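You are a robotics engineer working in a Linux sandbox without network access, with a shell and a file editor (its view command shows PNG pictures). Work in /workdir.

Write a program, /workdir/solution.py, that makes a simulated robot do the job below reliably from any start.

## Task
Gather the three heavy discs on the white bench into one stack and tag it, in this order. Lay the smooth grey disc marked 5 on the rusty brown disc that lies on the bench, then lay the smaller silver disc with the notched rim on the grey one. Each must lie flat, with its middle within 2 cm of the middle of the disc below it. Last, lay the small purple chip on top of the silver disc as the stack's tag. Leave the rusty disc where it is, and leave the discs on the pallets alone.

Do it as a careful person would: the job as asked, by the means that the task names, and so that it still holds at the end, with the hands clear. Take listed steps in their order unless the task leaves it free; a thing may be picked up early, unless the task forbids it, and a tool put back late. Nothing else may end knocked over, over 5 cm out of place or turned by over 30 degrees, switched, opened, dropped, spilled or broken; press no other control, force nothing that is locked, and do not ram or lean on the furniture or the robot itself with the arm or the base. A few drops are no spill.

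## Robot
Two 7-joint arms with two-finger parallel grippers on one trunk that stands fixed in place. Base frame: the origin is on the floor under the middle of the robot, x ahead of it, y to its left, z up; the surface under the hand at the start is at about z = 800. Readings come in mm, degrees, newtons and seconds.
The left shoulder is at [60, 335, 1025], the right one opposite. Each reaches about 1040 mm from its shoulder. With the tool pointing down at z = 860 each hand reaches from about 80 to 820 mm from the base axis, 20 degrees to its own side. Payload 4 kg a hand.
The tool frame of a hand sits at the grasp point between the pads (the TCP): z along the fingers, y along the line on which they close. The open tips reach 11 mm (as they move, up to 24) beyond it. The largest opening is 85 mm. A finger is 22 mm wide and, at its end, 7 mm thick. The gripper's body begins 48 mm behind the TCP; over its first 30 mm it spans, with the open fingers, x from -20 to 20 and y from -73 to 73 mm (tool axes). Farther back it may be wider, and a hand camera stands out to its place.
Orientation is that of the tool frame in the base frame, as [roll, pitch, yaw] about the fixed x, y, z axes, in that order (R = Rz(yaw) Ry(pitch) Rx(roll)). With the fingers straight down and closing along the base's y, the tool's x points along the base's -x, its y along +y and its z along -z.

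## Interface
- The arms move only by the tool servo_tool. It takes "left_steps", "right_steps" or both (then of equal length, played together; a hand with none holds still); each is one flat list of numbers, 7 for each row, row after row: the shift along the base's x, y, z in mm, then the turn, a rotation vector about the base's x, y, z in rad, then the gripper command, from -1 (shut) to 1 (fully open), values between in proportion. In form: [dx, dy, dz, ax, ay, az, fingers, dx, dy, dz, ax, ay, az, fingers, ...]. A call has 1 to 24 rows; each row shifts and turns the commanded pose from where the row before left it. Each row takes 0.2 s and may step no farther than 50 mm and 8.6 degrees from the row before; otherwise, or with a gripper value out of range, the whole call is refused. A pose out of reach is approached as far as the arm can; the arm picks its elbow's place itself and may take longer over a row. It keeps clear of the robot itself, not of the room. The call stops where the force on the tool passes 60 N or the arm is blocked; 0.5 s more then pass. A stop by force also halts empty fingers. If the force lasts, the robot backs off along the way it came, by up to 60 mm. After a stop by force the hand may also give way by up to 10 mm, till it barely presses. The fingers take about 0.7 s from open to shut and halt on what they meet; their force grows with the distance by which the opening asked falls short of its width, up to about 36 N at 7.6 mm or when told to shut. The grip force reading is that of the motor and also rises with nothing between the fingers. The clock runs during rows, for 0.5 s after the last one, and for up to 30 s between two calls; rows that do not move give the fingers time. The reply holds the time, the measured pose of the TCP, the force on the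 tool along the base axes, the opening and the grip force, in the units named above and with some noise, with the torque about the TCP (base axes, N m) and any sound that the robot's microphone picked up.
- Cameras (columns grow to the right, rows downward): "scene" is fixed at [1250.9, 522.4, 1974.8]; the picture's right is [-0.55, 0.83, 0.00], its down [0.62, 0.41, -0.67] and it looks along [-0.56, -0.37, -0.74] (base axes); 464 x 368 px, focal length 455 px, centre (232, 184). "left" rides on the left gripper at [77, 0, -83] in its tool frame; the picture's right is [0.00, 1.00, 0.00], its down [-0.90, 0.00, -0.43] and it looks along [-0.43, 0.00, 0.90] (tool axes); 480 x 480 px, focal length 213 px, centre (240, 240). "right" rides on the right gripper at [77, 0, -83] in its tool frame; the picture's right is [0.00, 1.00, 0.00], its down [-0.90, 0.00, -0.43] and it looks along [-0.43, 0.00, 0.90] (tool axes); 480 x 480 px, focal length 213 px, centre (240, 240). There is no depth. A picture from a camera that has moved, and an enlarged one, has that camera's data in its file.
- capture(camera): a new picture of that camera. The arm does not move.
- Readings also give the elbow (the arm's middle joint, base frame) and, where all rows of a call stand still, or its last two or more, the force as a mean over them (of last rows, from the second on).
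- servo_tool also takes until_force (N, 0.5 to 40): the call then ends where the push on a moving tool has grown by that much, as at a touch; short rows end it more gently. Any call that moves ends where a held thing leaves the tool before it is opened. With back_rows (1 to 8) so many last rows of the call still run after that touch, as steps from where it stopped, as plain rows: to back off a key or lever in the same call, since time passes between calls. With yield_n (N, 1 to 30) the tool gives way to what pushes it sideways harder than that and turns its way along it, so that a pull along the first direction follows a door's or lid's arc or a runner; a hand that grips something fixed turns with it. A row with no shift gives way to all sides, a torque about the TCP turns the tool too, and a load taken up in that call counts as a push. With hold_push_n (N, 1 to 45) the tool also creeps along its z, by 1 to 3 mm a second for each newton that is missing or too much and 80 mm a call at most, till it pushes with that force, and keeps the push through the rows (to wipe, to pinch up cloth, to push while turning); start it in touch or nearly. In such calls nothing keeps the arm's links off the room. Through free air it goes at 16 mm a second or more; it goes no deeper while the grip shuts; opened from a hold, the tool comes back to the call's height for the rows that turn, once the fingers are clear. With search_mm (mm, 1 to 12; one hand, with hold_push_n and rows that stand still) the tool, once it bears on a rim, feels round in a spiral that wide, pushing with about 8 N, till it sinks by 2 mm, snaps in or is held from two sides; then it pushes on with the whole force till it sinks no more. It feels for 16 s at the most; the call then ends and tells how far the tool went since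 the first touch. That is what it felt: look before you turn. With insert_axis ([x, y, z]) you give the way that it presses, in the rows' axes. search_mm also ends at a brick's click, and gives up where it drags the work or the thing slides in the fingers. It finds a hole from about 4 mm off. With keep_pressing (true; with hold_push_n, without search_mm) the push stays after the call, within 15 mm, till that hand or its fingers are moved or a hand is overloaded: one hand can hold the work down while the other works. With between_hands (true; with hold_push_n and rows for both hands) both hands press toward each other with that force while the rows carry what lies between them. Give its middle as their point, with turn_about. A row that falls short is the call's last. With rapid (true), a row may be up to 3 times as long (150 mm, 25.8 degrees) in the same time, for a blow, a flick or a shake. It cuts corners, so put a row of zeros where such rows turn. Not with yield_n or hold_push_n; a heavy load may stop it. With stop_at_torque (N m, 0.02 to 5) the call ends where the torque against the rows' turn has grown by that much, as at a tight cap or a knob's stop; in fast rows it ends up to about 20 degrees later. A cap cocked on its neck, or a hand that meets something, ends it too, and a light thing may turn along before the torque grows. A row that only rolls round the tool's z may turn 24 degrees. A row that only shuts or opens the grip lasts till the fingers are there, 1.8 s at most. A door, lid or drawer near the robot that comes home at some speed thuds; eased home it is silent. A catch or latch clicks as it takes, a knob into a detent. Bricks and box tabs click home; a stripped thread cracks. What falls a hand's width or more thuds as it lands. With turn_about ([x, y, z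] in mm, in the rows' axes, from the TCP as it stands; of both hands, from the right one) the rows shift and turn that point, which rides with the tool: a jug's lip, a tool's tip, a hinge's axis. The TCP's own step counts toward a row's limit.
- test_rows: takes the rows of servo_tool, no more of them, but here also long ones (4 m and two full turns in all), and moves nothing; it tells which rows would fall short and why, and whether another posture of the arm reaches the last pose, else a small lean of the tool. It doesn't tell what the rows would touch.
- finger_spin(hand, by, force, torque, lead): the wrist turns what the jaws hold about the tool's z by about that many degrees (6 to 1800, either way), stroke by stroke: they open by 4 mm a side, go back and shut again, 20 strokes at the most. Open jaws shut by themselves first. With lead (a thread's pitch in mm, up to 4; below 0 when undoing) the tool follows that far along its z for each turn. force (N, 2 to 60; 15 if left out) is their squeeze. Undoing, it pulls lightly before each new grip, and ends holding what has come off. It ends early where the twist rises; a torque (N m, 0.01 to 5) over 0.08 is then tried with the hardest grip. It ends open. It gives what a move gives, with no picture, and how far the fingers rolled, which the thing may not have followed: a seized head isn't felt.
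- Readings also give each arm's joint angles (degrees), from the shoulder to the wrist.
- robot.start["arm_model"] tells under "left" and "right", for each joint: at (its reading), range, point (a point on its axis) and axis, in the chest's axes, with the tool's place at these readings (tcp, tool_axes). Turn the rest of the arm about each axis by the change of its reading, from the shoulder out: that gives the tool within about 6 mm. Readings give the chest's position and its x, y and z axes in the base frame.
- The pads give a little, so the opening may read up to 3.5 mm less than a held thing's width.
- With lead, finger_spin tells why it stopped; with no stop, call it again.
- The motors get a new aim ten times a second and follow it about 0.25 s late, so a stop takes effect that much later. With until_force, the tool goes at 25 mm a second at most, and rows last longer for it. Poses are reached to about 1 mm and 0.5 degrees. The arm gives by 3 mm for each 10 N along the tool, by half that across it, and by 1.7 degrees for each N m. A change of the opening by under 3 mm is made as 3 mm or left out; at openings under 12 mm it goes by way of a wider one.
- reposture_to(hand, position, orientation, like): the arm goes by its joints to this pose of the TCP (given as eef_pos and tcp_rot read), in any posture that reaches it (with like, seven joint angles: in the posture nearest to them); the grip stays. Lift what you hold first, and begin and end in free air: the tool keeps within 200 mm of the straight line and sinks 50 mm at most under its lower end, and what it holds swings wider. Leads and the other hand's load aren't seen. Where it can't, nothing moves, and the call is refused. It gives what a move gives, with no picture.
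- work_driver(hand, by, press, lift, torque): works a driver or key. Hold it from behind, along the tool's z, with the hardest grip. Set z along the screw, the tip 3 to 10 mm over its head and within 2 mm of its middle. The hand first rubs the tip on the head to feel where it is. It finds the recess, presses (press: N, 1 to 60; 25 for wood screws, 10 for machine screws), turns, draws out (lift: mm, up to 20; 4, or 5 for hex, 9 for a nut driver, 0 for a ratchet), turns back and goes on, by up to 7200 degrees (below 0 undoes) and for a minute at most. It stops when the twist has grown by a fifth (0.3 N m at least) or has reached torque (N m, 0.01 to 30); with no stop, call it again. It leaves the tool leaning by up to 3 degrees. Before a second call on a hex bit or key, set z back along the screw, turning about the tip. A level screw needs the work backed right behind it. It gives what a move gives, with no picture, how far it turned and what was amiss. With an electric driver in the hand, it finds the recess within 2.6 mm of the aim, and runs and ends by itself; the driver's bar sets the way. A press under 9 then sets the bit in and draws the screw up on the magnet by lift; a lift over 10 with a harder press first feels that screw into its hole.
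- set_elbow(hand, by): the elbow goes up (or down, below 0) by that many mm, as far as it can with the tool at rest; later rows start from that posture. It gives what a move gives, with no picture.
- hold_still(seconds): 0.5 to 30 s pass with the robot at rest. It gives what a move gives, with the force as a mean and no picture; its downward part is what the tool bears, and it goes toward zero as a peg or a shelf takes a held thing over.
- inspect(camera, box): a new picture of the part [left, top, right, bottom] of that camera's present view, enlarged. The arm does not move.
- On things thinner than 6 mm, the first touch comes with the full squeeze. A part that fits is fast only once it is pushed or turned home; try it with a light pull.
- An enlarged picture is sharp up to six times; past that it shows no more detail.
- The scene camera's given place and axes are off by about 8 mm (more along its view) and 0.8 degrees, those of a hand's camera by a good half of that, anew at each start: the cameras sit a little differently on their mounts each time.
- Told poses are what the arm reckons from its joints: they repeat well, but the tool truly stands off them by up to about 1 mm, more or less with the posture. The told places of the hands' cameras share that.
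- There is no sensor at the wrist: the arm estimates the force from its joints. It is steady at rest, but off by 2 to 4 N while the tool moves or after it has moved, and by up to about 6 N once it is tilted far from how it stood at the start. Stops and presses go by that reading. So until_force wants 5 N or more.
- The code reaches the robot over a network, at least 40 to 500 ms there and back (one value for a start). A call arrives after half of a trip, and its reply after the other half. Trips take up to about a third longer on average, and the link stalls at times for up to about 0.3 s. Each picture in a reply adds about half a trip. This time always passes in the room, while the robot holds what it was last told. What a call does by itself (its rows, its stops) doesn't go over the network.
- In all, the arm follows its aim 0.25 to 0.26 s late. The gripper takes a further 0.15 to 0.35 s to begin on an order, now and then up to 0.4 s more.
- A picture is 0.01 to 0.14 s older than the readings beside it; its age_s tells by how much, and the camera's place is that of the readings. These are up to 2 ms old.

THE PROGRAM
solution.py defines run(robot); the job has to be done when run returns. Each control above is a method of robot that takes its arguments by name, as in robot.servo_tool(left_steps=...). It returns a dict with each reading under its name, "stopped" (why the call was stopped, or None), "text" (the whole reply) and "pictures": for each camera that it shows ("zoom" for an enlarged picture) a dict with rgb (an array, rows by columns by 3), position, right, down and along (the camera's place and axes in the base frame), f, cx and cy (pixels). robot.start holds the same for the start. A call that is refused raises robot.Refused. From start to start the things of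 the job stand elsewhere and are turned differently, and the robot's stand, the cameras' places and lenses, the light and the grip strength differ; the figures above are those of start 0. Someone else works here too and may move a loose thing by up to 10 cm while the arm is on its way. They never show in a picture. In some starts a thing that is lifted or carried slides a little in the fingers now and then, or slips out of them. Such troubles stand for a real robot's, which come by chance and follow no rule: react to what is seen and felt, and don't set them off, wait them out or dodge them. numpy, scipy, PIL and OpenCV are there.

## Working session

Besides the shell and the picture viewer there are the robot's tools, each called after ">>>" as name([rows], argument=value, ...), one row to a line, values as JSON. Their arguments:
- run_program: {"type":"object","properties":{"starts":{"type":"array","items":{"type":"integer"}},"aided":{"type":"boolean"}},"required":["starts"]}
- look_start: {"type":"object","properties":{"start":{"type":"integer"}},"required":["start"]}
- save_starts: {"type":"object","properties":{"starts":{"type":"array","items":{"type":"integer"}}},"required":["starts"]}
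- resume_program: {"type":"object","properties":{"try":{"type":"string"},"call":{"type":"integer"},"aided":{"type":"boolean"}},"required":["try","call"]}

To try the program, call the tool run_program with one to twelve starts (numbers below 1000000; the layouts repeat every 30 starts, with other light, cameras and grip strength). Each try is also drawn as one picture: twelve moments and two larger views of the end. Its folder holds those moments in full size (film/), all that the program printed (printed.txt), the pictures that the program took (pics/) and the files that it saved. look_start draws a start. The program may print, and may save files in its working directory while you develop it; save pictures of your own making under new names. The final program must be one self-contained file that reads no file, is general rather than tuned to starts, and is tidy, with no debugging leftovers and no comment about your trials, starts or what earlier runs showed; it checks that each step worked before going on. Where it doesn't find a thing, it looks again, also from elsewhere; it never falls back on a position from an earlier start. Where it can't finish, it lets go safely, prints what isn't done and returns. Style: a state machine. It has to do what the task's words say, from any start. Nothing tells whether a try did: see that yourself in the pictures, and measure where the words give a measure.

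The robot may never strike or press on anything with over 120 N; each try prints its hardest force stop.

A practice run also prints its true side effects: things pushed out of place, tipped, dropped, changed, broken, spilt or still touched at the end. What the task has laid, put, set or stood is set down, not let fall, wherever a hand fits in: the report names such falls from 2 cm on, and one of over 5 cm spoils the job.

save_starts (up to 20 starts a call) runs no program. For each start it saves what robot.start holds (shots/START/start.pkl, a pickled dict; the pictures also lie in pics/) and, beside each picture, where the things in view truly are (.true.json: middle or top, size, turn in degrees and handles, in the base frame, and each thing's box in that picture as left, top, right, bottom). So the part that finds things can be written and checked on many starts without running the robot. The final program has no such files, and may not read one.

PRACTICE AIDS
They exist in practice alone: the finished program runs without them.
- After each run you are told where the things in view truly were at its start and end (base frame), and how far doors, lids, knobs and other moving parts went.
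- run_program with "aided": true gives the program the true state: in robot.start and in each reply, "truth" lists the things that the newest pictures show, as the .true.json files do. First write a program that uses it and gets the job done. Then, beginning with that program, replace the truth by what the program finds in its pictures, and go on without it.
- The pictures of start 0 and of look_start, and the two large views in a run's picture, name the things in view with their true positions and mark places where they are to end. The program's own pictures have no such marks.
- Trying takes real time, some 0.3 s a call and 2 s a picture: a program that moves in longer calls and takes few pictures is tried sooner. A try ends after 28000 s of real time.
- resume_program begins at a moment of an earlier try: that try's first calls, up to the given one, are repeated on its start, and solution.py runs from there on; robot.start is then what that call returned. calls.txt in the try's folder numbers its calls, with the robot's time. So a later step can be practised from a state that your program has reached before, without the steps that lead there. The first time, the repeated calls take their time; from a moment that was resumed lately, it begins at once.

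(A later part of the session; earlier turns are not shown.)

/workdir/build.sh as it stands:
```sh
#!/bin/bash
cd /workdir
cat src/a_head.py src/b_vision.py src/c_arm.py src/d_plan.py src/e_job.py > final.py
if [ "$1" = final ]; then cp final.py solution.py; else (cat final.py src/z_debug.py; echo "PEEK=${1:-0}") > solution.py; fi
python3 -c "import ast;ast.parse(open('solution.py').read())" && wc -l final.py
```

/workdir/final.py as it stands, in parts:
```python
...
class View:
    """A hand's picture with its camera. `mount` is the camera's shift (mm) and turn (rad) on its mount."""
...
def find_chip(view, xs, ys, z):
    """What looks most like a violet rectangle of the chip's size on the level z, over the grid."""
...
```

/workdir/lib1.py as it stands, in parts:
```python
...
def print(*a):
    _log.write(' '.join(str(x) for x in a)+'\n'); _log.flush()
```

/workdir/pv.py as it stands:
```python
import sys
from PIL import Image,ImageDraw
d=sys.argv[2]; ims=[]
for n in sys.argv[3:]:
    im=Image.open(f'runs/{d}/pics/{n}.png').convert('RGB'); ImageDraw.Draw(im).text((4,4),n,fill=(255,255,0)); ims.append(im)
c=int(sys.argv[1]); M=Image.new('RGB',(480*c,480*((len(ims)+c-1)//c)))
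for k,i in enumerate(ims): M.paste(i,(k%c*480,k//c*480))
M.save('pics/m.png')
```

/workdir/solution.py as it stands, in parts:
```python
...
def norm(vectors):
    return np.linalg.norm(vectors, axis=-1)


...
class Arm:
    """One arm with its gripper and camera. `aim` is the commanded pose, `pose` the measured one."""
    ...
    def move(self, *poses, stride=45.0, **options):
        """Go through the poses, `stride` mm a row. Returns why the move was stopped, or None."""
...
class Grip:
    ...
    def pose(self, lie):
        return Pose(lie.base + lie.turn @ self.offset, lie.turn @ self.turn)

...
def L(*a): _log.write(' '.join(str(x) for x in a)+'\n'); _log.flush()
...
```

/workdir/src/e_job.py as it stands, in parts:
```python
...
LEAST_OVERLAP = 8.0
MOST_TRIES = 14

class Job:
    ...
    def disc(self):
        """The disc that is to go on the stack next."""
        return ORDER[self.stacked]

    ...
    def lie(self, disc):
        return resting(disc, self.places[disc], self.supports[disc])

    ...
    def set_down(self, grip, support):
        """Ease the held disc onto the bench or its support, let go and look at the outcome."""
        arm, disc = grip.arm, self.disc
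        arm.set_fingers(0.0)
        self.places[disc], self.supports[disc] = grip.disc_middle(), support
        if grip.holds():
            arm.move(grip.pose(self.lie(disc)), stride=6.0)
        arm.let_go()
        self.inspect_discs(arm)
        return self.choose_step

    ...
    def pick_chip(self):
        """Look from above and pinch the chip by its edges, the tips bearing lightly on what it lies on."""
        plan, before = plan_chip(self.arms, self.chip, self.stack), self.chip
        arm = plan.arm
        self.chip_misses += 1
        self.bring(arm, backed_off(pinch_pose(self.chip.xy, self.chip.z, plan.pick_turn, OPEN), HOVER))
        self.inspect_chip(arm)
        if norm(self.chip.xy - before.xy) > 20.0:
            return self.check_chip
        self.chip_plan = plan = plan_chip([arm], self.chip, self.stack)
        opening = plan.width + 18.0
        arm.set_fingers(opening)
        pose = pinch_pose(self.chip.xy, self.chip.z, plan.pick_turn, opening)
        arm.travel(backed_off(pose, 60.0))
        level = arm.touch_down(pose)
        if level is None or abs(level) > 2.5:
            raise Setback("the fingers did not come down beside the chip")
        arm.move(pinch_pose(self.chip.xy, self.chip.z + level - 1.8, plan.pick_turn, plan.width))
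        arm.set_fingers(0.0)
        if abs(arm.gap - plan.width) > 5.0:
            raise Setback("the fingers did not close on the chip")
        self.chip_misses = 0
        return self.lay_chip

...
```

```bash
cd /workdir && cat > chipm.py <<'E'
import sys,glob,json,re,numpy as np
from PIL import Image
import final as S
def load(p):
    j=json.load(open(p[:-4]+'.json')); j=j.get('camera',j) if isinstance(j.get('camera'),dict) else j
    return j
for d in sys.argv[1:]:
    d=glob.glob(f'runs/{d}')[0]; out=[]
    for p in sorted(glob.glob(d+'/pics/*_left.png'))[-7:]:
        j=load(p)
        pic={k:np.array(j[k]) for k in ('position','right','down','along')}
        pic.update(f=j['f'],cx=j['cx'],cy=j['cy'],rgb=np.array(Image.open(p).convert('RGB')))
        v=S.View(pic); c=S.find_chip(v,np.arange(380.,830.,2.),np.arange(0.,720.,2.),800.)
        out.append('%s(z%.0f):%s'%(p[-12:-9],pic['position'][2],'%.0f,%.0f/%.0f'%(*c.xy,c.yaw) if c.score>0.42 else '-'))
    print(d[5:],*out)
E
head -c 600 runs/032_start665524/pics/005_left.json; echo; python3 chipm.py '031*392241' '031*754627' '031*711316' '032*665524' '032*946389' '032*131006' '032*653663'
```

```text
{"position": [392.1, 298.4, 1211.5], "right": [-0.0088, 1.0, 0.0005], "down": [0.7624, 0.0063, 0.6471], "along": [0.6471, 0.006, -0.7624], "f": 212.8, "cx": 240.0, "cy": 240.0, "age_s": 0.086}
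031_start392241 165(z1026):- 167(z1002):- 182(z1038):- 184(z989):520,410/120 196(z1210):544,366/126 202(z989):540,360/126 217(z1054):588,244/36
031_start754627 023(z1018):580,366/114 042(z995):- 057(z996):- 156(z989):576,360/114 168(z1212):530,298/108 175(z989):536,298/108 190(z1054):530,152/18
031_start711316 159(z1051):- 161(z1046):- 175(z1045):- 177(z1001):512,274/66 188(z1212):536,322/72 195(z1001):540,318/72 210(z1065):726,100/12
032_start665524 141(z1018):- 144(z1002):- 160(z1037):- 163(z989):716,554/156 173(z1212):716,550/156 179(z990):716,554/156 195(z1055):600,208/66
032_start946389 190(z1038):- 192(z1001):- 208(z1034):- 210(z990):524,372/108 220(z1211):566,404/102 226(z989):574,406/102 241(z1054):670,154/18
032_start131006 023(z1016):520,348/132 161(z986):520,360/132 173(z1208):554,306/138 179(z987):554,312/138 192(z1208):556,252/150 198(z985):556,254/156 213(z1050):544,190/60
032_start653663 103(z1016):- 149(z1002):- 163(z1036):712,442/84 166(z989):714,438/96 179(z1210):690,388/96 186(z989):700,380/96 201(z1055):650,204/6
```

```bash
cd /workdir && ./build.sh 0 && cat >> solution.py <<'E'

_td=Arm.touch_down
def touch_down(s,pose):
    r=_td(s,pose); L('    LEVEL',r,'lean %.0f'%np.degrees(np.arcsin(norm(pose.turn[:2,2])))); return r
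Arm.touch_down=touch_down
E
tail -45 runs/032_start665524/calls.txt | head -20 | tr '\n' ';'
```

```text
1130 final.py
118 249.8 s servo_tool;119 252.3 s servo_tool;120 256.3 s servo_tool;121 257.5 s servo_tool;122 262.3 s servo_tool;123 263.5 s servo_tool;124 264.8 s servo_tool;125 266.2 s servo_tool;126 269.0 s servo_tool;127 270.8 s servo_tool;128 272.6 s servo_tool;129 272.9 s capture;130 278.2 s servo_tool;131 278.4 s capture;132 281.9 s servo_tool;133 283.2 s servo_tool;134 284.8 s servo_tool;135 287.1 s servo_tool;136 289.0 s servo_tool;137 290.8 s servo_tool;
```

>>> run_program(starts=[665524], aided=true)

```text
start 665524: the program ran to its end; ended at 333 s after 161 calls; force stops 0; side effects: none; picture: runs/035_start665524/film.png
truly, at the start (base frame, mm): steel disc middle [652.0, -152.0, 809.0], turned -77.0 degrees; rusty disc middle [623.0, 160.0, 809.0], turned -177.0 degrees; turned disc middle [545.0, -499.0, 808.0], turned -7.0 degrees; plastic chip middle [716.0, 552.0, 801.0], turned -24.0 degrees
truly, at the end (base frame, mm): steel disc middle [621.0, 158.0, 828.0], turned -78.0 degrees; rusty disc middle [623.0, 160.0, 809.0], turned -177.0 degrees; turned disc middle [621.0, 156.0, 845.0], turned -8.0 degrees; plastic chip middle [629.0, 191.0, 854.0], turned -24.0 degrees; bore plug middle [530.0, 690.0, 857.0], turned -90.0 degrees; lot card middle [480.0, -680.0, 800.0], its own corners [[439.0, -619.0, 800.0], [445.0, -745.0, 800.0], [521.0, -742.0, 800.0], [514.0, -615.0, 801.0]], 100% lying open; ink pad middle [600.0, -690.0, 808.0], turned 0.0 degrees; demagnetiser switch middle [709.0, -661.0, 839.0], turned to 8.0 degrees (shut 8.0, open -8.0); oiling brush middle [520.0, 848.0, 909.0], turned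 -90.0 degrees; brush pot middle [520.0, 820.0, 855.0], turned -90.0 degrees
truly, parts that move: demagnetiser switch turns from 8 (shut) to -8 (open) degrees: 8 at the start, 8 to 8 on the way, 8 at the end; magnet knob turns from -55 (shut) to 55 (open) degrees: -55 at the start, -55 to -55 on the way, -55 at the end; scale power key slides from 0 (shut) to 4 (open) mm: -0 at the start, -0 to -0 on the way, -0 at the end
Setback: the fingers did not come down beside the chip.
The discs are stacked and tagged.
```

```bash
cd /workdir && awk '/^PICK_CHIP/{f=1} f' runs/035_start665524/log.txt | cut -c1-170 | sed -e 's/| ste.*| pla/| pla/' | head -40
```

```text
PICK_CHIP 3 t265 rust 622,160 grey 622,159 silv 620,158
    look 25 left 713,550,906 q -29,74,-84,26,78,102,24 | pla 716,552,801 t0
      chip ('0.92', '714,553', 800.0, np.float64(156.0), ('-2,1', 0))
      l t274 p 715.1,552.6,879.2 e 1.1,-0.4,0.4 er 0.1,-0.1,0.3 F 0,-0,1 T 0.2,-0.2,-0.1 g 58.5/0 q -30,76,-84,29,78,99,25 
      l t276 p 713.9,552.7,826.4 e -0.1,-0.3,-0.4 er -0.0,0.0,-0.2 F 1,0,1 T 0.1,0.0,-0.0 g 58.5/0 q -33,80,-84,35,80,95,22 
      l t278 p 714.1,552.5,821.6 e 0.1,-0.5,10.8 er -0.0,0.0,-0.2 F 0,-0,2 T 0.2,0.0,0.0 g 58.5/0 q -33,80,-84,35,79,94,22 stopped in row 7 (left hand): the force on the 
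    LEVEL 2.7813953488372363 lean 0
  !! Setback('the fingers did not come down beside the chip')
RECOVER 3 t278 rust 622,160 grey 622,159 silv 620,158
      l t280 p 714.2,552.5,821.6 e 0.1,0.0,0.0 er 0.0,0.0,0.0 F 0,0,2 T 0.2,0.0,-0.0 g 74.5/0 q -33,80,-84,35,79,94,22 
SURVEY 3 t283 rust 622,160 grey 622,159 silv 620,158
    look 26 left 489,301,1149 q -47,43,-112,83,55,101,128 | pla 716,552,801 t0
    look 27 right 490,-299,1150 q -48,40,-108,82,52,98,131 | pla 716,552,801 t0
      chip ('0.80', '714,551', 800.0, np.float64(156.0), ('-2,-1', 0))
      chip None
      bench 422.0 chip 0.80 714,551
CALIBRATE 3 t293 rust 622,160 grey 622,159 silv 620,158
PICK_CHIP 3 t293 rust 622,160 grey 622,159 silv 620,158
    look 28 left 714,551,906 q -27,68,-50,25,45,95,32 | pla 716,552,801 t0
      chip ('0.91', '714,553', 800.0, np.float64(156.0), ('-2,1', 0))
      l t305 p 713.4,553.4,879.2 e -0.6,0.4,0.4 er -0.2,0.4,0.3 F 0,0,1 T 0.1,-0.1,-0.1 g 58.1/0 q -28,69,-49,28,45,92,31 
      l t306 p 714.3,553.2,826.8 e 0.3,0.2,-0.0 er 0.2,0.0,-0.2 F 1,0,1 T 0.1,0.1,-0.1 g 58.5/0 q -30,72,-50,35,47,85,28 
      l t309 p 714.6,552.9,820.9 e 0.6,-0.1,10.1 er 0.2,0.0,-0.3 F 1,1,2 T 0.0,0.1,0.0 g 58.5/0 q -30,72,-50,35,47,84,28 stopped in row 7 (left hand): the force on the to
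    LEVEL 2.081395348837191 lean 0
      l t310 p 713.7,552.8,822.2 e -0.3,-0.2,-0.1 er -0.2,-0.0,0.2 F 1,1,1 T 0.0,0.1,-0.1 g 58.5/0 q -30,72,-50,35,47,84,28 
      l t312 p 714.3,552.9,824.2 e 0.6,0.1,2.0 er 0.2,-0.2,0.1 F 1,1,4 T 0.2,0.3,-0.4 g 40.1/40 q -30,72,-50,35,47,84,28 
LAY_CHIP 3 t312 rust 622,160 grey 622,159 silv 620,158
      l t317 p 627.9,193.1,881.7 e -0.2,0.1,-2.3 er -0.3,0.1,-0.1 F 1,1,-0 T 0.1,0.1,-0.2 g 40.1/40 q -9,55,-52,68,42,75,-16 
      l t318 p 627.8,193.0,880.1 e -0.3,-0.0,-1.9 er -0.3,0.1,-0.1 F 1,1,-0 T 0.1,0.2,-0.1 g 40.1/39 q -9,56,-52,68,42,75,-16 
      l t320 p 628.3,192.9,877.0 e 0.2,-0.1,11.0 er -0.3,0.0,-0.1 F 1,1,1 T 0.2,0.1,-0.0 g 40.1/39 q -9,56,-52,68,42,74,-16 stopped in row 5 (left hand): the force on the
    LEVEL 3.0 lean 0
      l t321 p 628.4,192.8,877.0 e 0.1,-0.1,-0.3 er 0.0,-0.0,0.0 F 1,1,1 T 0.2,0.1,-0.0 g 40.1/40 q -9,56,-52,68,42,74,-16 
      l t323 p 628.3,192.9,877.0 e 0.0,0.0,-0.3 er 0.0,-0.0,0.0 F 1,1,1 T 0.2,0.1,-0.0 g 54.7/0 q -9,56,-52,68,42,74,-16 
    look 29 left 628,194,972 q -8,50,-54,59,38,86,-12 | pla 629,191,854 t0
      chip ('0.91', '628,192', 852.0, np.float64(156.0), ('-1,1', 0))
FINISH 3 t326 rust 622,160 grey 622,159 silv 620,158
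RECOVER 3 t326 rust 622,160 grey 622,159 silv 620,158
```

```bash
cd /workdir && python3 - <<'E'
import glob,re,numpy as np
out=[]
for f in sorted(glob.glob('runs/0*/log.txt')):
    if int(f[5:8])<20: continue
    t=open(f).read()
    for b in re.split(r'\n(?=[A-Z])',t):
        if b.startswith('PICK_CHIP'):
            m=re.search(r' e (\S+) er .*stopped.*force',b)
            if m: out.append((round(float(m[1].split(',')[2])-8,1),'X' if 'beside' in b else 'm' if 'close on' in b else ''))
print(' '.join('%s%s'%o for o in sorted(out)))
E
```

```text
-0.2 -0.2 -0.1 -0.1 0.0 0.0 0.0 0.0 0.1 0.1 0.1 0.1 0.1 0.1 0.1 0.1 0.1 0.1 0.2 0.2 0.2 0.2 0.2 0.2 0.2 0.3 0.3 0.3 0.3 0.3 0.3 0.3 0.3 0.3 0.3 0.3 0.3m 0.4 0.4 0.4 0.4 0.4 0.4m 0.4m 0.4m 0.5 0.5 0.5 0.5 0.5 0.5m 0.6 0.6 0.6 0.6 0.6 0.6m 0.6m 0.6m 0.7 0.8 0.8 0.8 0.8m 0.9 0.9 1.0 1.1 1.3 1.3 1.4m 1.6 2.1 2.8X 8.4X
```

```bash
cd /workdir && python3 - <<'E'
p='src/e_job.py'; s=open(p).read()
def rep(a,b):
    global s
    assert s.count(a)==1,a
    s=s.replace(a,b)
rep("MOST_TRIES = 14","MOST_TRIES = 30")
rep("abs(level) > 2.5:","abs(level) > 4.0:")
rep("""            arm.move(grip.pose(self.lie(disc)), stride=6.0)
""","""            arm.move(grip.pose(self.lie(disc)), stride=6.0)
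        else:
            print(f"Setback: the {disc.name} slipped out.")
""")
open(p,'w').write(s)
E
./build.sh final && diff cand_032.py solution.py; python3 -m pyflakes solution.py 2>&1 | head
python3 - <<'E'
import random,glob,re
used={int(re.search(r'start(\d+)',d)[1]) for d in glob.glob('/workdir/runs/*start*')}|set(range(400))|set(range(500000,500020))
random.seed(2612)
lay=list(range(30)); random.shuffle(lay); lay+= [11,25,14,26,20,5]
out=[]
for l in lay:
    while True:
        n=random.randrange(1000,999000)//30*30+l
        if n not in used: break
    out.append(n)
print(out[:12]);print(out[12:24]);print(out[24:])
E
```

```text
1132 final.py
773c773
< MOST_TRIES = 14
---
> MOST_TRIES = 30
916a917,918
>         else:
>             print(f"Setback: the {disc.name} slipped out.")
1050c1052
<         if level is None or abs(level) > 2.5:
---
>         if level is None or abs(level) > 4.0:
python3.13: No module named pyflakes
[672738, 388849, 82616, 55274, 870957, 61134, 278176, 215646, 841532, 936620, 478763, 748951]
[439208, 177718, 366472, 350417, 48009, 216611, 219629, 43045, 41110, 390852, 488775, 458253]
[863164, 973477, 970890, 113203, 865161, 765575, 72221, 975115, 128384, 306536, 631850, 172565]
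```

>>> run_program(starts=[672738,388849,82616,55274,870957,61134,278176,215646,841532,936620,478763,748951])

```text
start 672738: the program ran to its end; ended at 288 s after 160 calls; force stops 0; side effects: none; picture: runs/036_start672738/film.png
truly, at the start (base frame, mm): steel disc middle [635.0, -171.0, 809.0], turned -19.0 degrees; rusty disc middle [613.0, 96.0, 809.0], turned -146.0 degrees; turned disc middle [604.0, -499.0, 808.0], turned 71.0 degrees; plastic chip middle [730.0, 379.0, 801.0], turned -93.0 degrees
truly, at the end (base frame, mm): steel disc middle [614.0, 99.0, 828.0], turned -20.0 degrees; rusty disc middle [613.0, 96.0, 809.0], turned -146.0 degrees; turned disc middle [617.0, 100.0, 845.0], turned 68.0 degrees; plastic chip middle [629.0, 133.0, 854.0], turned -96.0 degrees; lot card middle [480.0, -730.0, 800.0], its own corners [[439.0, -669.0, 800.0], [445.0, -795.0, 800.0], [521.0, -792.0, 800.0], [514.0, -665.0, 801.0]], 100% lying open; ink pad middle [600.0, -740.0, 808.0], turned 0.0 degrees; demagnetiser switch middle [709.0, -711.0, 839.0], turned to 8.0 degrees (shut 8.0, open -8.0)
truly, parts that move: demagnetiser switch turns from 8 (shut) to -8 (open) degrees: 8 at the start, 8 to 8 on the way, 8 at the end; magnet knob turns from -55 (shut) to 55 (open) degrees: -55 at the start, -55 to -55 on the way, -55 at the end
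Setback: the fingers did not close on the chip.
The discs are stacked and tagged.

start 388849: the program ran to its end; ended at 326 s after 189 calls; force stops 0; side effects: none; picture: runs/036_start388849/film.png
truly, at the start (base frame, mm): steel disc middle [631.0, -90.0, 809.0], turned 94.0 degrees; rusty disc middle [608.0, 162.0, 809.0], turned 44.0 degrees; turned disc middle [474.0, -402.0, 808.0], turned -156.0 degrees; plastic chip middle [535.0, 421.0, 801.0], turned -147.0 degrees
truly, at the end (base frame, mm): steel disc middle [611.0, 162.0, 828.0], turned 95.0 degrees; rusty disc middle [608.0, 162.0, 809.0], turned 44.0 degrees; turned disc middle [611.0, 161.0, 845.0], turned -158.0 degrees; plastic chip middle [588.0, 188.0, 854.0], turned -132.0 degrees; bore plug middle [480.0, 690.0, 857.0], turned -90.0 degrees; lot card middle [430.0, -680.0, 800.0], its own corners [[389.0, -619.0, 800.0], [395.0, -745.0, 800.0], [471.0, -742.0, 800.0], [464.0, -615.0, 801.0]], 100% lying open; demagnetiser switch middle [659.0, -661.0, 839.0], turned to 8.0 degrees (shut 8.0, open -8.0); ink pad middle [550.0, -690.0, 808.0], turned 0.0 degrees; magnet knob middle [642.0, 751.0, 833.0], turned to -55.0 degrees (shut -55.0, open 55.0); hand magnet middle [680.0, 750.0, 868.0], turned -90.0 degrees
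truly, parts that move: magnet knob turns from -55 (shut) to 55 (open) degrees: -55 at the start, -55 to -55 on the way, -55 at the end; demagnetiser switch turns from 8 (shut) to -8 (open) degrees: 8 at the start, 8 to 8 on the way, 8 at the end
Setback: the silver disc slipped out.
Setback: the fingers did not close on the chip.
Setback: the chip slipped out.
Setback: the chip slipped out.
The discs are stacked and tagged.

start 82616: the program ran to its end; ended at 312 s after 154 calls; force stops 0; side effects: none; picture: runs/036_start82616/film.png
truly, at the start (base frame, mm): steel disc middle [671.0, -146.0, 809.0], turned -36.0 degrees; rusty disc middle [533.0, 133.0, 809.0], turned -82.0 degrees; turned disc middle [586.0, -497.0, 808.0], turned -165.0 degrees; plastic chip middle [517.0, 357.0, 801.0], turned 133.0 degrees
truly, at the end (base frame, mm): steel disc middle [538.0, 129.0, 828.0], turned -42.0 degrees; rusty disc middle [533.0, 133.0, 809.0], turned -82.0 degrees; turned disc middle [542.0, 129.0, 845.0], turned -170.0 degrees; plastic chip middle [538.0, 165.0, 854.0], turned 132.0 degrees; lot card middle [480.0, -680.0, 800.0], its own corners [[439.0, -619.0, 800.0], [445.0, -745.0, 800.0], [521.0, -742.0, 800.0], [514.0, -615.0, 801.0]], 100% lying open; ink pad middle [600.0, -690.0, 808.0], turned 0.0 degrees; demagnetiser switch middle [709.0, -661.0, 839.0], turned to 8.0 degrees (shut 8.0, open -8.0); brush pot middle [520.0, 820.0, 855.0], turned -90.0 degrees
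truly, parts that move: demagnetiser switch turns from 8 (shut) to -8 (open) degrees: 8 at the start, 8 to 8 on the way, 8 at the end
Setback: the chip slipped out.
The discs are stacked and tagged.

start 55274: the program ran to its end; ended at 313 s after 157 calls; force stops 0; side effects: none; picture: runs/036_start55274/film.png
truly, at the start (base frame, mm): steel disc middle [462.0, -142.0, 809.0], turned -100.0 degrees; rusty disc middle [552.0, 115.0, 809.0], turned 33.0 degrees; turned disc middle [555.0, -480.0, 808.0], turned -81.0 degrees; plastic chip middle [591.0, 318.0, 801.0], turned -156.0 degrees
truly, at the end (base frame, mm): steel disc middle [554.0, 118.0, 828.0], turned -99.0 degrees; rusty disc middle [552.0, 115.0, 809.0], turned 33.0 degrees; turned disc middle [555.0, 122.0, 845.0], turned -83.0 degrees; plastic chip middle [552.0, 159.0, 854.0], turned -153.0 degrees; lot card middle [430.0, -730.0, 800.0], its own corners [[389.0, -669.0, 800.0], [395.0, -795.0, 800.0], [471.0, -792.0, 800.0], [464.0, -665.0, 801.0]], 100% lying open; demagnetiser switch middle [659.0, -711.0, 839.0], turned to 8.0 degrees (shut 8.0, open -8.0); ink pad middle [550.0, -740.0, 808.0], turned 0.0 degrees
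truly, parts that move: magnet knob turns from -55 (shut) to 55 (open) degrees: -55 at the start, -55 to -55 on the way, -55 at the end; demagnetiser switch turns from 8 (shut) to -8 (open) degrees: 8 at the start, 8 to 8 on the way, 8 at the end
Setback: the fingers did not close on the chip.
The discs are stacked and tagged.

start 870957: the program ran to its end; ended at 321 s after 156 calls; force stops 0; side effects: none; picture: runs/036_start870957/film.png
truly, at the start (base frame, mm): steel disc middle [504.0, -137.0, 809.0], turned -38.0 degrees; rusty disc middle [615.0, 143.0, 809.0], turned 148.0 degrees; turned disc middle [535.0, -455.0, 808.0], turned 160.0 degrees; plastic chip middle [511.0, 489.0, 801.0], turned -117.0 degrees
truly, at the end (base frame, mm): steel disc middle [615.0, 141.0, 828.0], turned -36.0 degrees; rusty disc middle [615.0, 143.0, 809.0], turned 148.0 degrees; turned disc middle [613.0, 140.0, 845.0], turned 160.0 degrees; plastic chip middle [603.0, 174.0, 854.0], turned -117.0 degrees; bore plug middle [480.0, 690.0, 857.0], turned -90.0 degrees; lot card middle [430.0, -680.0, 800.0], its own corners [[389.0, -619.0, 800.0], [395.0, -745.0, 800.0], [471.0, -742.0, 800.0], [464.0, -615.0, 801.0]], 100% lying open; demagnetiser switch middle [659.0, -661.0, 839.0], turned to 8.0 degrees (shut 8.0, open -8.0); ink pad middle [550.0, -690.0, 808.0], turned 0.0 degrees; magnet knob middle [642.0, 751.0, 833.0], turned to -55.0 degrees (shut -55.0, open 55.0); hand magnet middle [680.0, 750.0, 868.0], turned -90.0 degrees
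truly, parts that move: magnet knob turns from -55 (shut) to 55 (open) degrees: -55 at the start, -55 to -55 on the way, -55 at the end; demagnetiser switch turns from 8 (shut) to -8 (open) degrees: 8 at the start, 8 to 8 on the way, 8 at the end
Setback: the silver disc slipped out.
The discs are stacked and tagged.

start 61134: the program ran to its end; ended at 245 s after 136 calls; force stops 0; side effects: none; picture: runs/036_start61134/film.png
truly, at the start (base frame, mm): steel disc middle [673.0, -184.0, 809.0], turned 23.0 degrees; rusty disc middle [588.0, 87.0, 809.0], turned 93.0 degrees; turned disc middle [645.0, -460.0, 808.0], turned 44.0 degrees; plastic chip middle [489.0, 562.0, 801.0], turned 16.0 degrees
truly, at the end (base frame, mm): steel disc middle [587.0, 90.0, 828.0], turned 22.0 degrees; rusty disc middle [588.0, 88.0, 809.0], turned 93.0 degrees; turned disc middle [587.0, 90.0, 845.0], turned 43.0 degrees; plastic chip middle [579.0, 123.0, 854.0], turned 16.0 degrees; bore plug middle [530.0, 690.0, 857.0], turned -90.0 degrees; lot card middle [480.0, -680.0, 800.0], its own corners [[439.0, -619.0, 800.0], [445.0, -745.0, 800.0], [521.0, -741.0, 800.0], [515.0, -615.0, 801.0]], 100% lying open; ink pad middle [600.0, -690.0, 808.0], turned 0.0 degrees; demagnetiser switch middle [710.0, -661.0, 839.0], turned to 8.0 degrees (shut 8.0, open -8.0)
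truly, parts that move: demagnetiser switch turns from 8 (shut) to -8 (open) degrees: 8 at the start, 8 to 8 on the way, 8 at the end; magnet knob turns from -55 (shut) to 55 (open) degrees: -55 at the start, -55 to -55 on the way, -55 at the end
The discs are stacked and tagged.

start 278176: the program ran to its end; ended at 289 s after 161 calls; force stops 0; side effects: none; picture: runs/036_start278176/film.png
truly, at the start (base frame, mm): steel disc middle [676.0, -183.0, 809.0], turned 96.0 degrees; rusty disc middle [741.0, 79.0, 809.0], turned 171.0 degrees; turned disc middle [712.0, -442.0, 808.0], turned 41.0 degrees; plastic chip middle [511.0, 275.0, 801.0], turned 68.0 degrees
truly, at the end (base frame, mm): steel disc middle [743.0, 75.0, 828.0], turned 97.0 degrees; rusty disc middle [741.0, 79.0, 809.0], turned 171.0 degrees; turned disc middle [745.0, 71.0, 845.0], turned 39.0 degrees; plastic chip middle [714.0, 91.0, 854.0], turned 104.0 degrees; lot card middle [530.0, -680.0, 800.0], its own corners [[489.0, -619.0, 800.0], [495.0, -745.0, 800.0], [571.0, -742.0, 800.0], [564.0, -615.0, 801.0]], 100% lying open; ink pad middle [650.0, -690.0, 808.0], turned 0.0 degrees
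Setback: the fingers did not close on the chip.
The discs are stacked and tagged.

start 215646: the program ran to its end; ended at 321 s after 142 calls; force stops 0; side effects: none; picture: runs/036_start215646/film.png
truly, at the start (base frame, mm): steel disc middle [490.0, -94.0, 809.0], turned -164.0 degrees; rusty disc middle [513.0, 162.0, 809.0], turned 170.0 degrees; turned disc middle [533.0, -365.0, 808.0], turned -48.0 degrees; plastic chip middle [609.0, 410.0, 801.0], turned 88.0 degrees
truly, at the end (base frame, mm): steel disc middle [517.0, 163.0, 828.0], turned -165.0 degrees; rusty disc middle [513.0, 162.0, 809.0], turned 170.0 degrees; turned disc middle [519.0, 165.0, 845.0], turned -49.0 degrees; plastic chip middle [533.0, 199.0, 854.0], turned 87.0 degrees; lot card middle [430.0, -680.0, 800.0], its own corners [[389.0, -619.0, 800.0], [395.0, -745.0, 800.0], [471.0, -741.0, 800.0], [465.0, -615.0, 801.0]], 100% lying open; demagnetiser switch middle [660.0, -661.0, 839.0], turned to 8.0 degrees (shut 8.0, open -8.0); ink pad middle [550.0, -690.0, 808.0], turned 0.0 degrees
truly, parts that move: magnet knob turns from -55 (shut) to 55 (open) degrees: -55 at the start, -55 to -55 on the way, -55 at the end; demagnetiser switch turns from 8 (shut) to -8 (open) degrees: 8 at the start, 8 to 8 on the way, 8 at the end
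The discs are stacked and tagged.

start 841532: the program ran to its end; ended at 267 s after 140 calls; force stops 0; side effects: none; picture: runs/036_start841532/film.png
truly, at the start (base frame, mm): steel disc middle [678.0, -163.0, 809.0], turned -178.0 degrees; rusty disc middle [531.0, 123.0, 809.0], turned 116.0 degrees; turned disc middle [553.0, -440.0, 808.0], turned -105.0 degrees; plastic chip middle [767.0, 471.0, 801.0], turned 142.0 degrees
truly, at the end (base frame, mm): steel disc middle [535.0, 122.0, 828.0], turned -176.0 degrees; rusty disc middle [531.0, 123.0, 809.0], turned 116.0 degrees; turned disc middle [541.0, 123.0, 845.0], turned -106.0 degrees; plastic chip middle [565.0, 153.0, 854.0], turned 141.0 degrees; bore plug middle [530.0, 690.0, 857.0], turned -90.0 degrees; lot card middle [480.0, -680.0, 800.0], its own corners [[439.0, -619.0, 800.0], [445.0, -745.0, 800.0], [521.0, -742.0, 800.0], [514.0, -615.0, 801.0]], 100% lying open; ink pad middle [600.0, -690.0, 808.0], turned 0.0 degrees; demagnetiser switch middle [709.0, -661.0, 839.0], turned to 8.0 degrees (shut 8.0, open -8.0); oiling brush middle [520.0, 848.0, 909.0], turned -90.0 degrees; brush pot middle [520.0, 820.0, 855.0], turned -90.0 degrees
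truly, parts that move: demagnetiser switch turns from 8 (shut) to -8 (open) degrees: 8 at the start, 8 to 8 on the way, 8 at the end; magnet knob turns from -55 (shut) to 55 (open) degrees: -55 at the start, -55 to -55 on the way, -55 at the end
The discs are stacked and tagged.

start 936620: the program ran to its end; ended at 291 s after 159 calls; force stops 0; side effects: none; picture: runs/036_start936620/film.png
truly, at the start (base frame, mm): steel disc middle [630.0, -43.0, 809.0], turned 177.0 degrees; rusty disc middle [470.0, 204.0, 809.0], turned -59.0 degrees; turned disc middle [464.0, -364.0, 808.0], turned -45.0 degrees; plastic chip middle [489.0, 416.0, 801.0], turned 0.0 degrees
truly, at the end (base frame, mm): steel disc middle [472.0, 204.0, 828.0], turned 172.0 degrees; rusty disc middle [470.0, 204.0, 809.0], turned -59.0 degrees; turned disc middle [470.0, 207.0, 845.0], turned -46.0 degrees; plastic chip middle [475.0, 242.0, 854.0], turned -30.0 degrees; lot card middle [430.0, -630.0, 800.0], its own corners [[389.0, -569.0, 800.0], [395.0, -695.0, 800.0], [471.0, -692.0, 800.0], [465.0, -565.0, 801.0]], 100% lying open; ink pad middle [550.0, -640.0, 808.0], turned 0.0 degrees; demagnetiser switch middle [659.0, -611.0, 839.0], turned to 8.0 degrees (shut 8.0, open -8.0); bore plug middle [480.0, 740.0, 857.0], turned -90.0 degrees; lot card middle [430.0, -790.0, 801.0], its own corners [[394.0, -725.0, 800.0], [390.0, -852.0, 800.0], [466.0, -855.0, 800.0], [470.0, -728.0, 800.0]], 100% lying open; rubber stamp middle [530.0, -800.0, 837.0], turned -90.0 degrees; demagnetiser start key middle [659.0, -764.0, 840.0], slid to -0.0 (shut 0.0, open 4.0)
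truly, parts that move: demagnetiser switch turns from 8 (shut) to -8 (open) degrees: 8 at the start, 8 to 8 on the way, 8 at the end; demagnetiser start key slides from 0 (shut) to 4 (open) mm: -0 at the start, -0 to -0 on the way, -0 at the end
Setback: the silver disc slipped out.
The discs are stacked and tagged.

start 478763: the program ran to its end; ended at 298 s after 148 calls; force stops 0; side effects: none; picture: runs/036_start478763/film.png
truly, at the start (base frame, mm): steel disc middle [598.0, -174.0, 809.0], turned -83.0 degrees; rusty disc middle [654.0, 140.0, 809.0], turned -154.0 degrees; turned disc middle [555.0, -491.0, 808.0], turned 176.0 degrees; plastic chip middle [714.0, 444.0, 801.0], turned -84.0 degrees
truly, at the end (base frame, mm): steel disc middle [655.0, 139.0, 828.0], turned -80.0 degrees; rusty disc middle [655.0, 141.0, 809.0], turned -154.0 degrees; turned disc middle [656.0, 141.0, 845.0], turned 179.0 degrees; plastic chip middle [663.0, 178.0, 854.0], turned -84.0 degrees; bore plug middle [580.0, 690.0, 857.0], turned -90.0 degrees; lot card middle [530.0, -680.0, 800.0], its own corners [[489.0, -619.0, 800.0], [495.0, -745.0, 800.0], [571.0, -742.0, 800.0], [564.0, -615.0, 801.0]], 100% lying open; ink pad middle [650.0, -690.0, 808.0], turned 0.0 degrees; oiling brush middle [570.0, 848.0, 909.0], turned -90.0 degrees; brush pot middle [570.0, 820.0, 855.0], turned -90.0 degrees
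The discs are stacked and tagged.

start 748951: the program ran to its end; ended at 319 s after 161 calls; force stops 0; side effects: none; picture: runs/036_start748951/film.png
truly, at the start (base frame, mm): steel disc middle [623.0, -51.0, 809.0], turned -106.0 degrees; rusty disc middle [752.0, 203.0, 809.0], turned -80.0 degrees; turned disc middle [579.0, -395.0, 808.0], turned 78.0 degrees; plastic chip middle [677.0, 551.0, 801.0], turned -2.0 degrees
truly, at the end (base frame, mm): steel disc middle [756.0, 206.0, 828.0], turned -105.0 degrees; rusty disc middle [752.0, 203.0, 809.0], turned -80.0 degrees; turned disc middle [759.0, 209.0, 845.0], turned 82.0 degrees; plastic chip middle [751.0, 246.0, 854.0], turned -32.0 degrees; lot card middle [530.0, -630.0, 800.0], its own corners [[489.0, -569.0, 800.0], [495.0, -695.0, 800.0], [571.0, -692.0, 800.0], [565.0, -565.0, 801.0]], 100% lying open; bore plug middle [580.0, 740.0, 857.0], turned -90.0 degrees; ink pad middle [650.0, -640.0, 808.0], turned 0.0 degrees; demagnetiser switch middle [759.0, -611.0, 839.0], turned to 8.0 degrees (shut 8.0, open -8.0); lot card middle [530.0, -790.0, 801.0], its own corners [[494.0, -725.0, 800.0], [490.0, -852.0, 800.0], [566.0, -855.0, 800.0], [570.0, -728.0, 800.0]], 100% lying open
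truly, parts that move: demagnetiser switch turns from 8 (shut) to -8 (open) degrees: 8 at the start, 8 to 8 on the way, 8 at the end; magnet knob turns from -55 (shut) to 55 (open) degrees: -55 at the start, -55 to -55 on the way, -55 at the end
The discs are stacked and tagged.
```

```bash
cd /workdir && ls runs/036_start61134/pics/*.png | tail -4 && python3 - <<'E'
import json,glob
for f in glob.glob('shots/24/pics/*.true.json')+glob.glob('shots/25/pics/*.true.json'):
    for t in json.load(open(f))['things']:
        if t['centre'][1]>600 and t['centre'][0]<900: print(f[6:22],t['name'],t['centre'],t['size'])
E
L=$(ls runs/036_start61134/pics/*_left.png | tail -2 | head -1); python3 pv.py 2 036_start61134 005_left $(basename $L .png); cat mk_drop.py | head -50
```

```text
runs/036_start61134/pics/129_right.png
runs/036_start61134/pics/144_right.png
runs/036_start61134/pics/148_left.png
runs/036_start61134/pics/164_left.png
25/pics/000_scen plastic chip [648.0, 606.0, 801.0] [50.0, 40.0, 3.0]
25/pics/000_scen bore plug [530.0, 690.0, 857.0] [54.0, 54.0, 115.0]
25/pics/000_righ plastic chip [648.0, 606.0, 801.0] [50.0, 40.0, 3.0]
25/pics/000_righ bore plug [530.0, 690.0, 857.0] [54.0, 54.0, 115.0]
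25/pics/000_left plastic chip [648.0, 606.0, 801.0] [50.0, 40.0, 3.0]
25/pics/000_left bore plug [530.0, 690.0, 857.0] [54.0, 54.0, 115.0]
import pickle,sys
V=pickle.load(open('runs/021_start70/views.pkl','rb'))
m={v['side']:list(map(float,v['mount'])) for v in V}
s=open('solution.py').read()
s+='''
MOUNTS=%r
DROPS=%s
_init=Job.__init__
def init(s,robot):
    _init(s,robot); _last['r']=robot.start
    for a in s.arms: a.mount=np.array(MOUNTS[a.side]); a.calibrated=True
    s.edge=420.; s.stacked=3; s.places={RUSTY:np.array([558.,124]),GREY:np.array([562.,122]),SILVER:np.array([568.,123])}
Job.__init__=init
def prepare(s): return s.survey
Job.prepare=prepare
MOST_TRIES=45
_lay=Job.lay_chip
def lay_chip(s):
    if not DROPS: return _lay(s)
    d,tw=DROPS.pop(0); plan,top=s.chip_plan,s.stack; arm=plan.arm; lv=852.
    b=80.
    turn=arm.tool_turn(tw,0,top.xy+d*heading(b))
    arm.move(pinch_pose(s.chip.xy,lv+10,plan.pick_turn,plan.width),pinch_pose(top.xy+d*heading(b),lv+10,turn,plan.width),stride=25)
    g=arm.gap; arm.set_fingers(min(85,plan.width+25)); arm.move(shifted(arm.pose,60*UP))
    r=arm.robot.capture(camera=arm.side); _truth(r); t=_T['plastic chip']
    print('DROP',d,tw,'gap',g,'->',t['centre'],'r %%.0f'%%norm(np.array(t['centre'][:2])-top.xy),'tilt',t['tilt'],'view',len(_VIEWS))
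    return s.recover
Job.lay_chip=lay_chip
_chk=Job.check_chip
def check_chip(s):
    r=_chk(s); return s.pick_chip if DROPS else r
Job.check_chip=check_chip
'''%(m,sys.argv[1])
open('solution.py','w').write(s)
```

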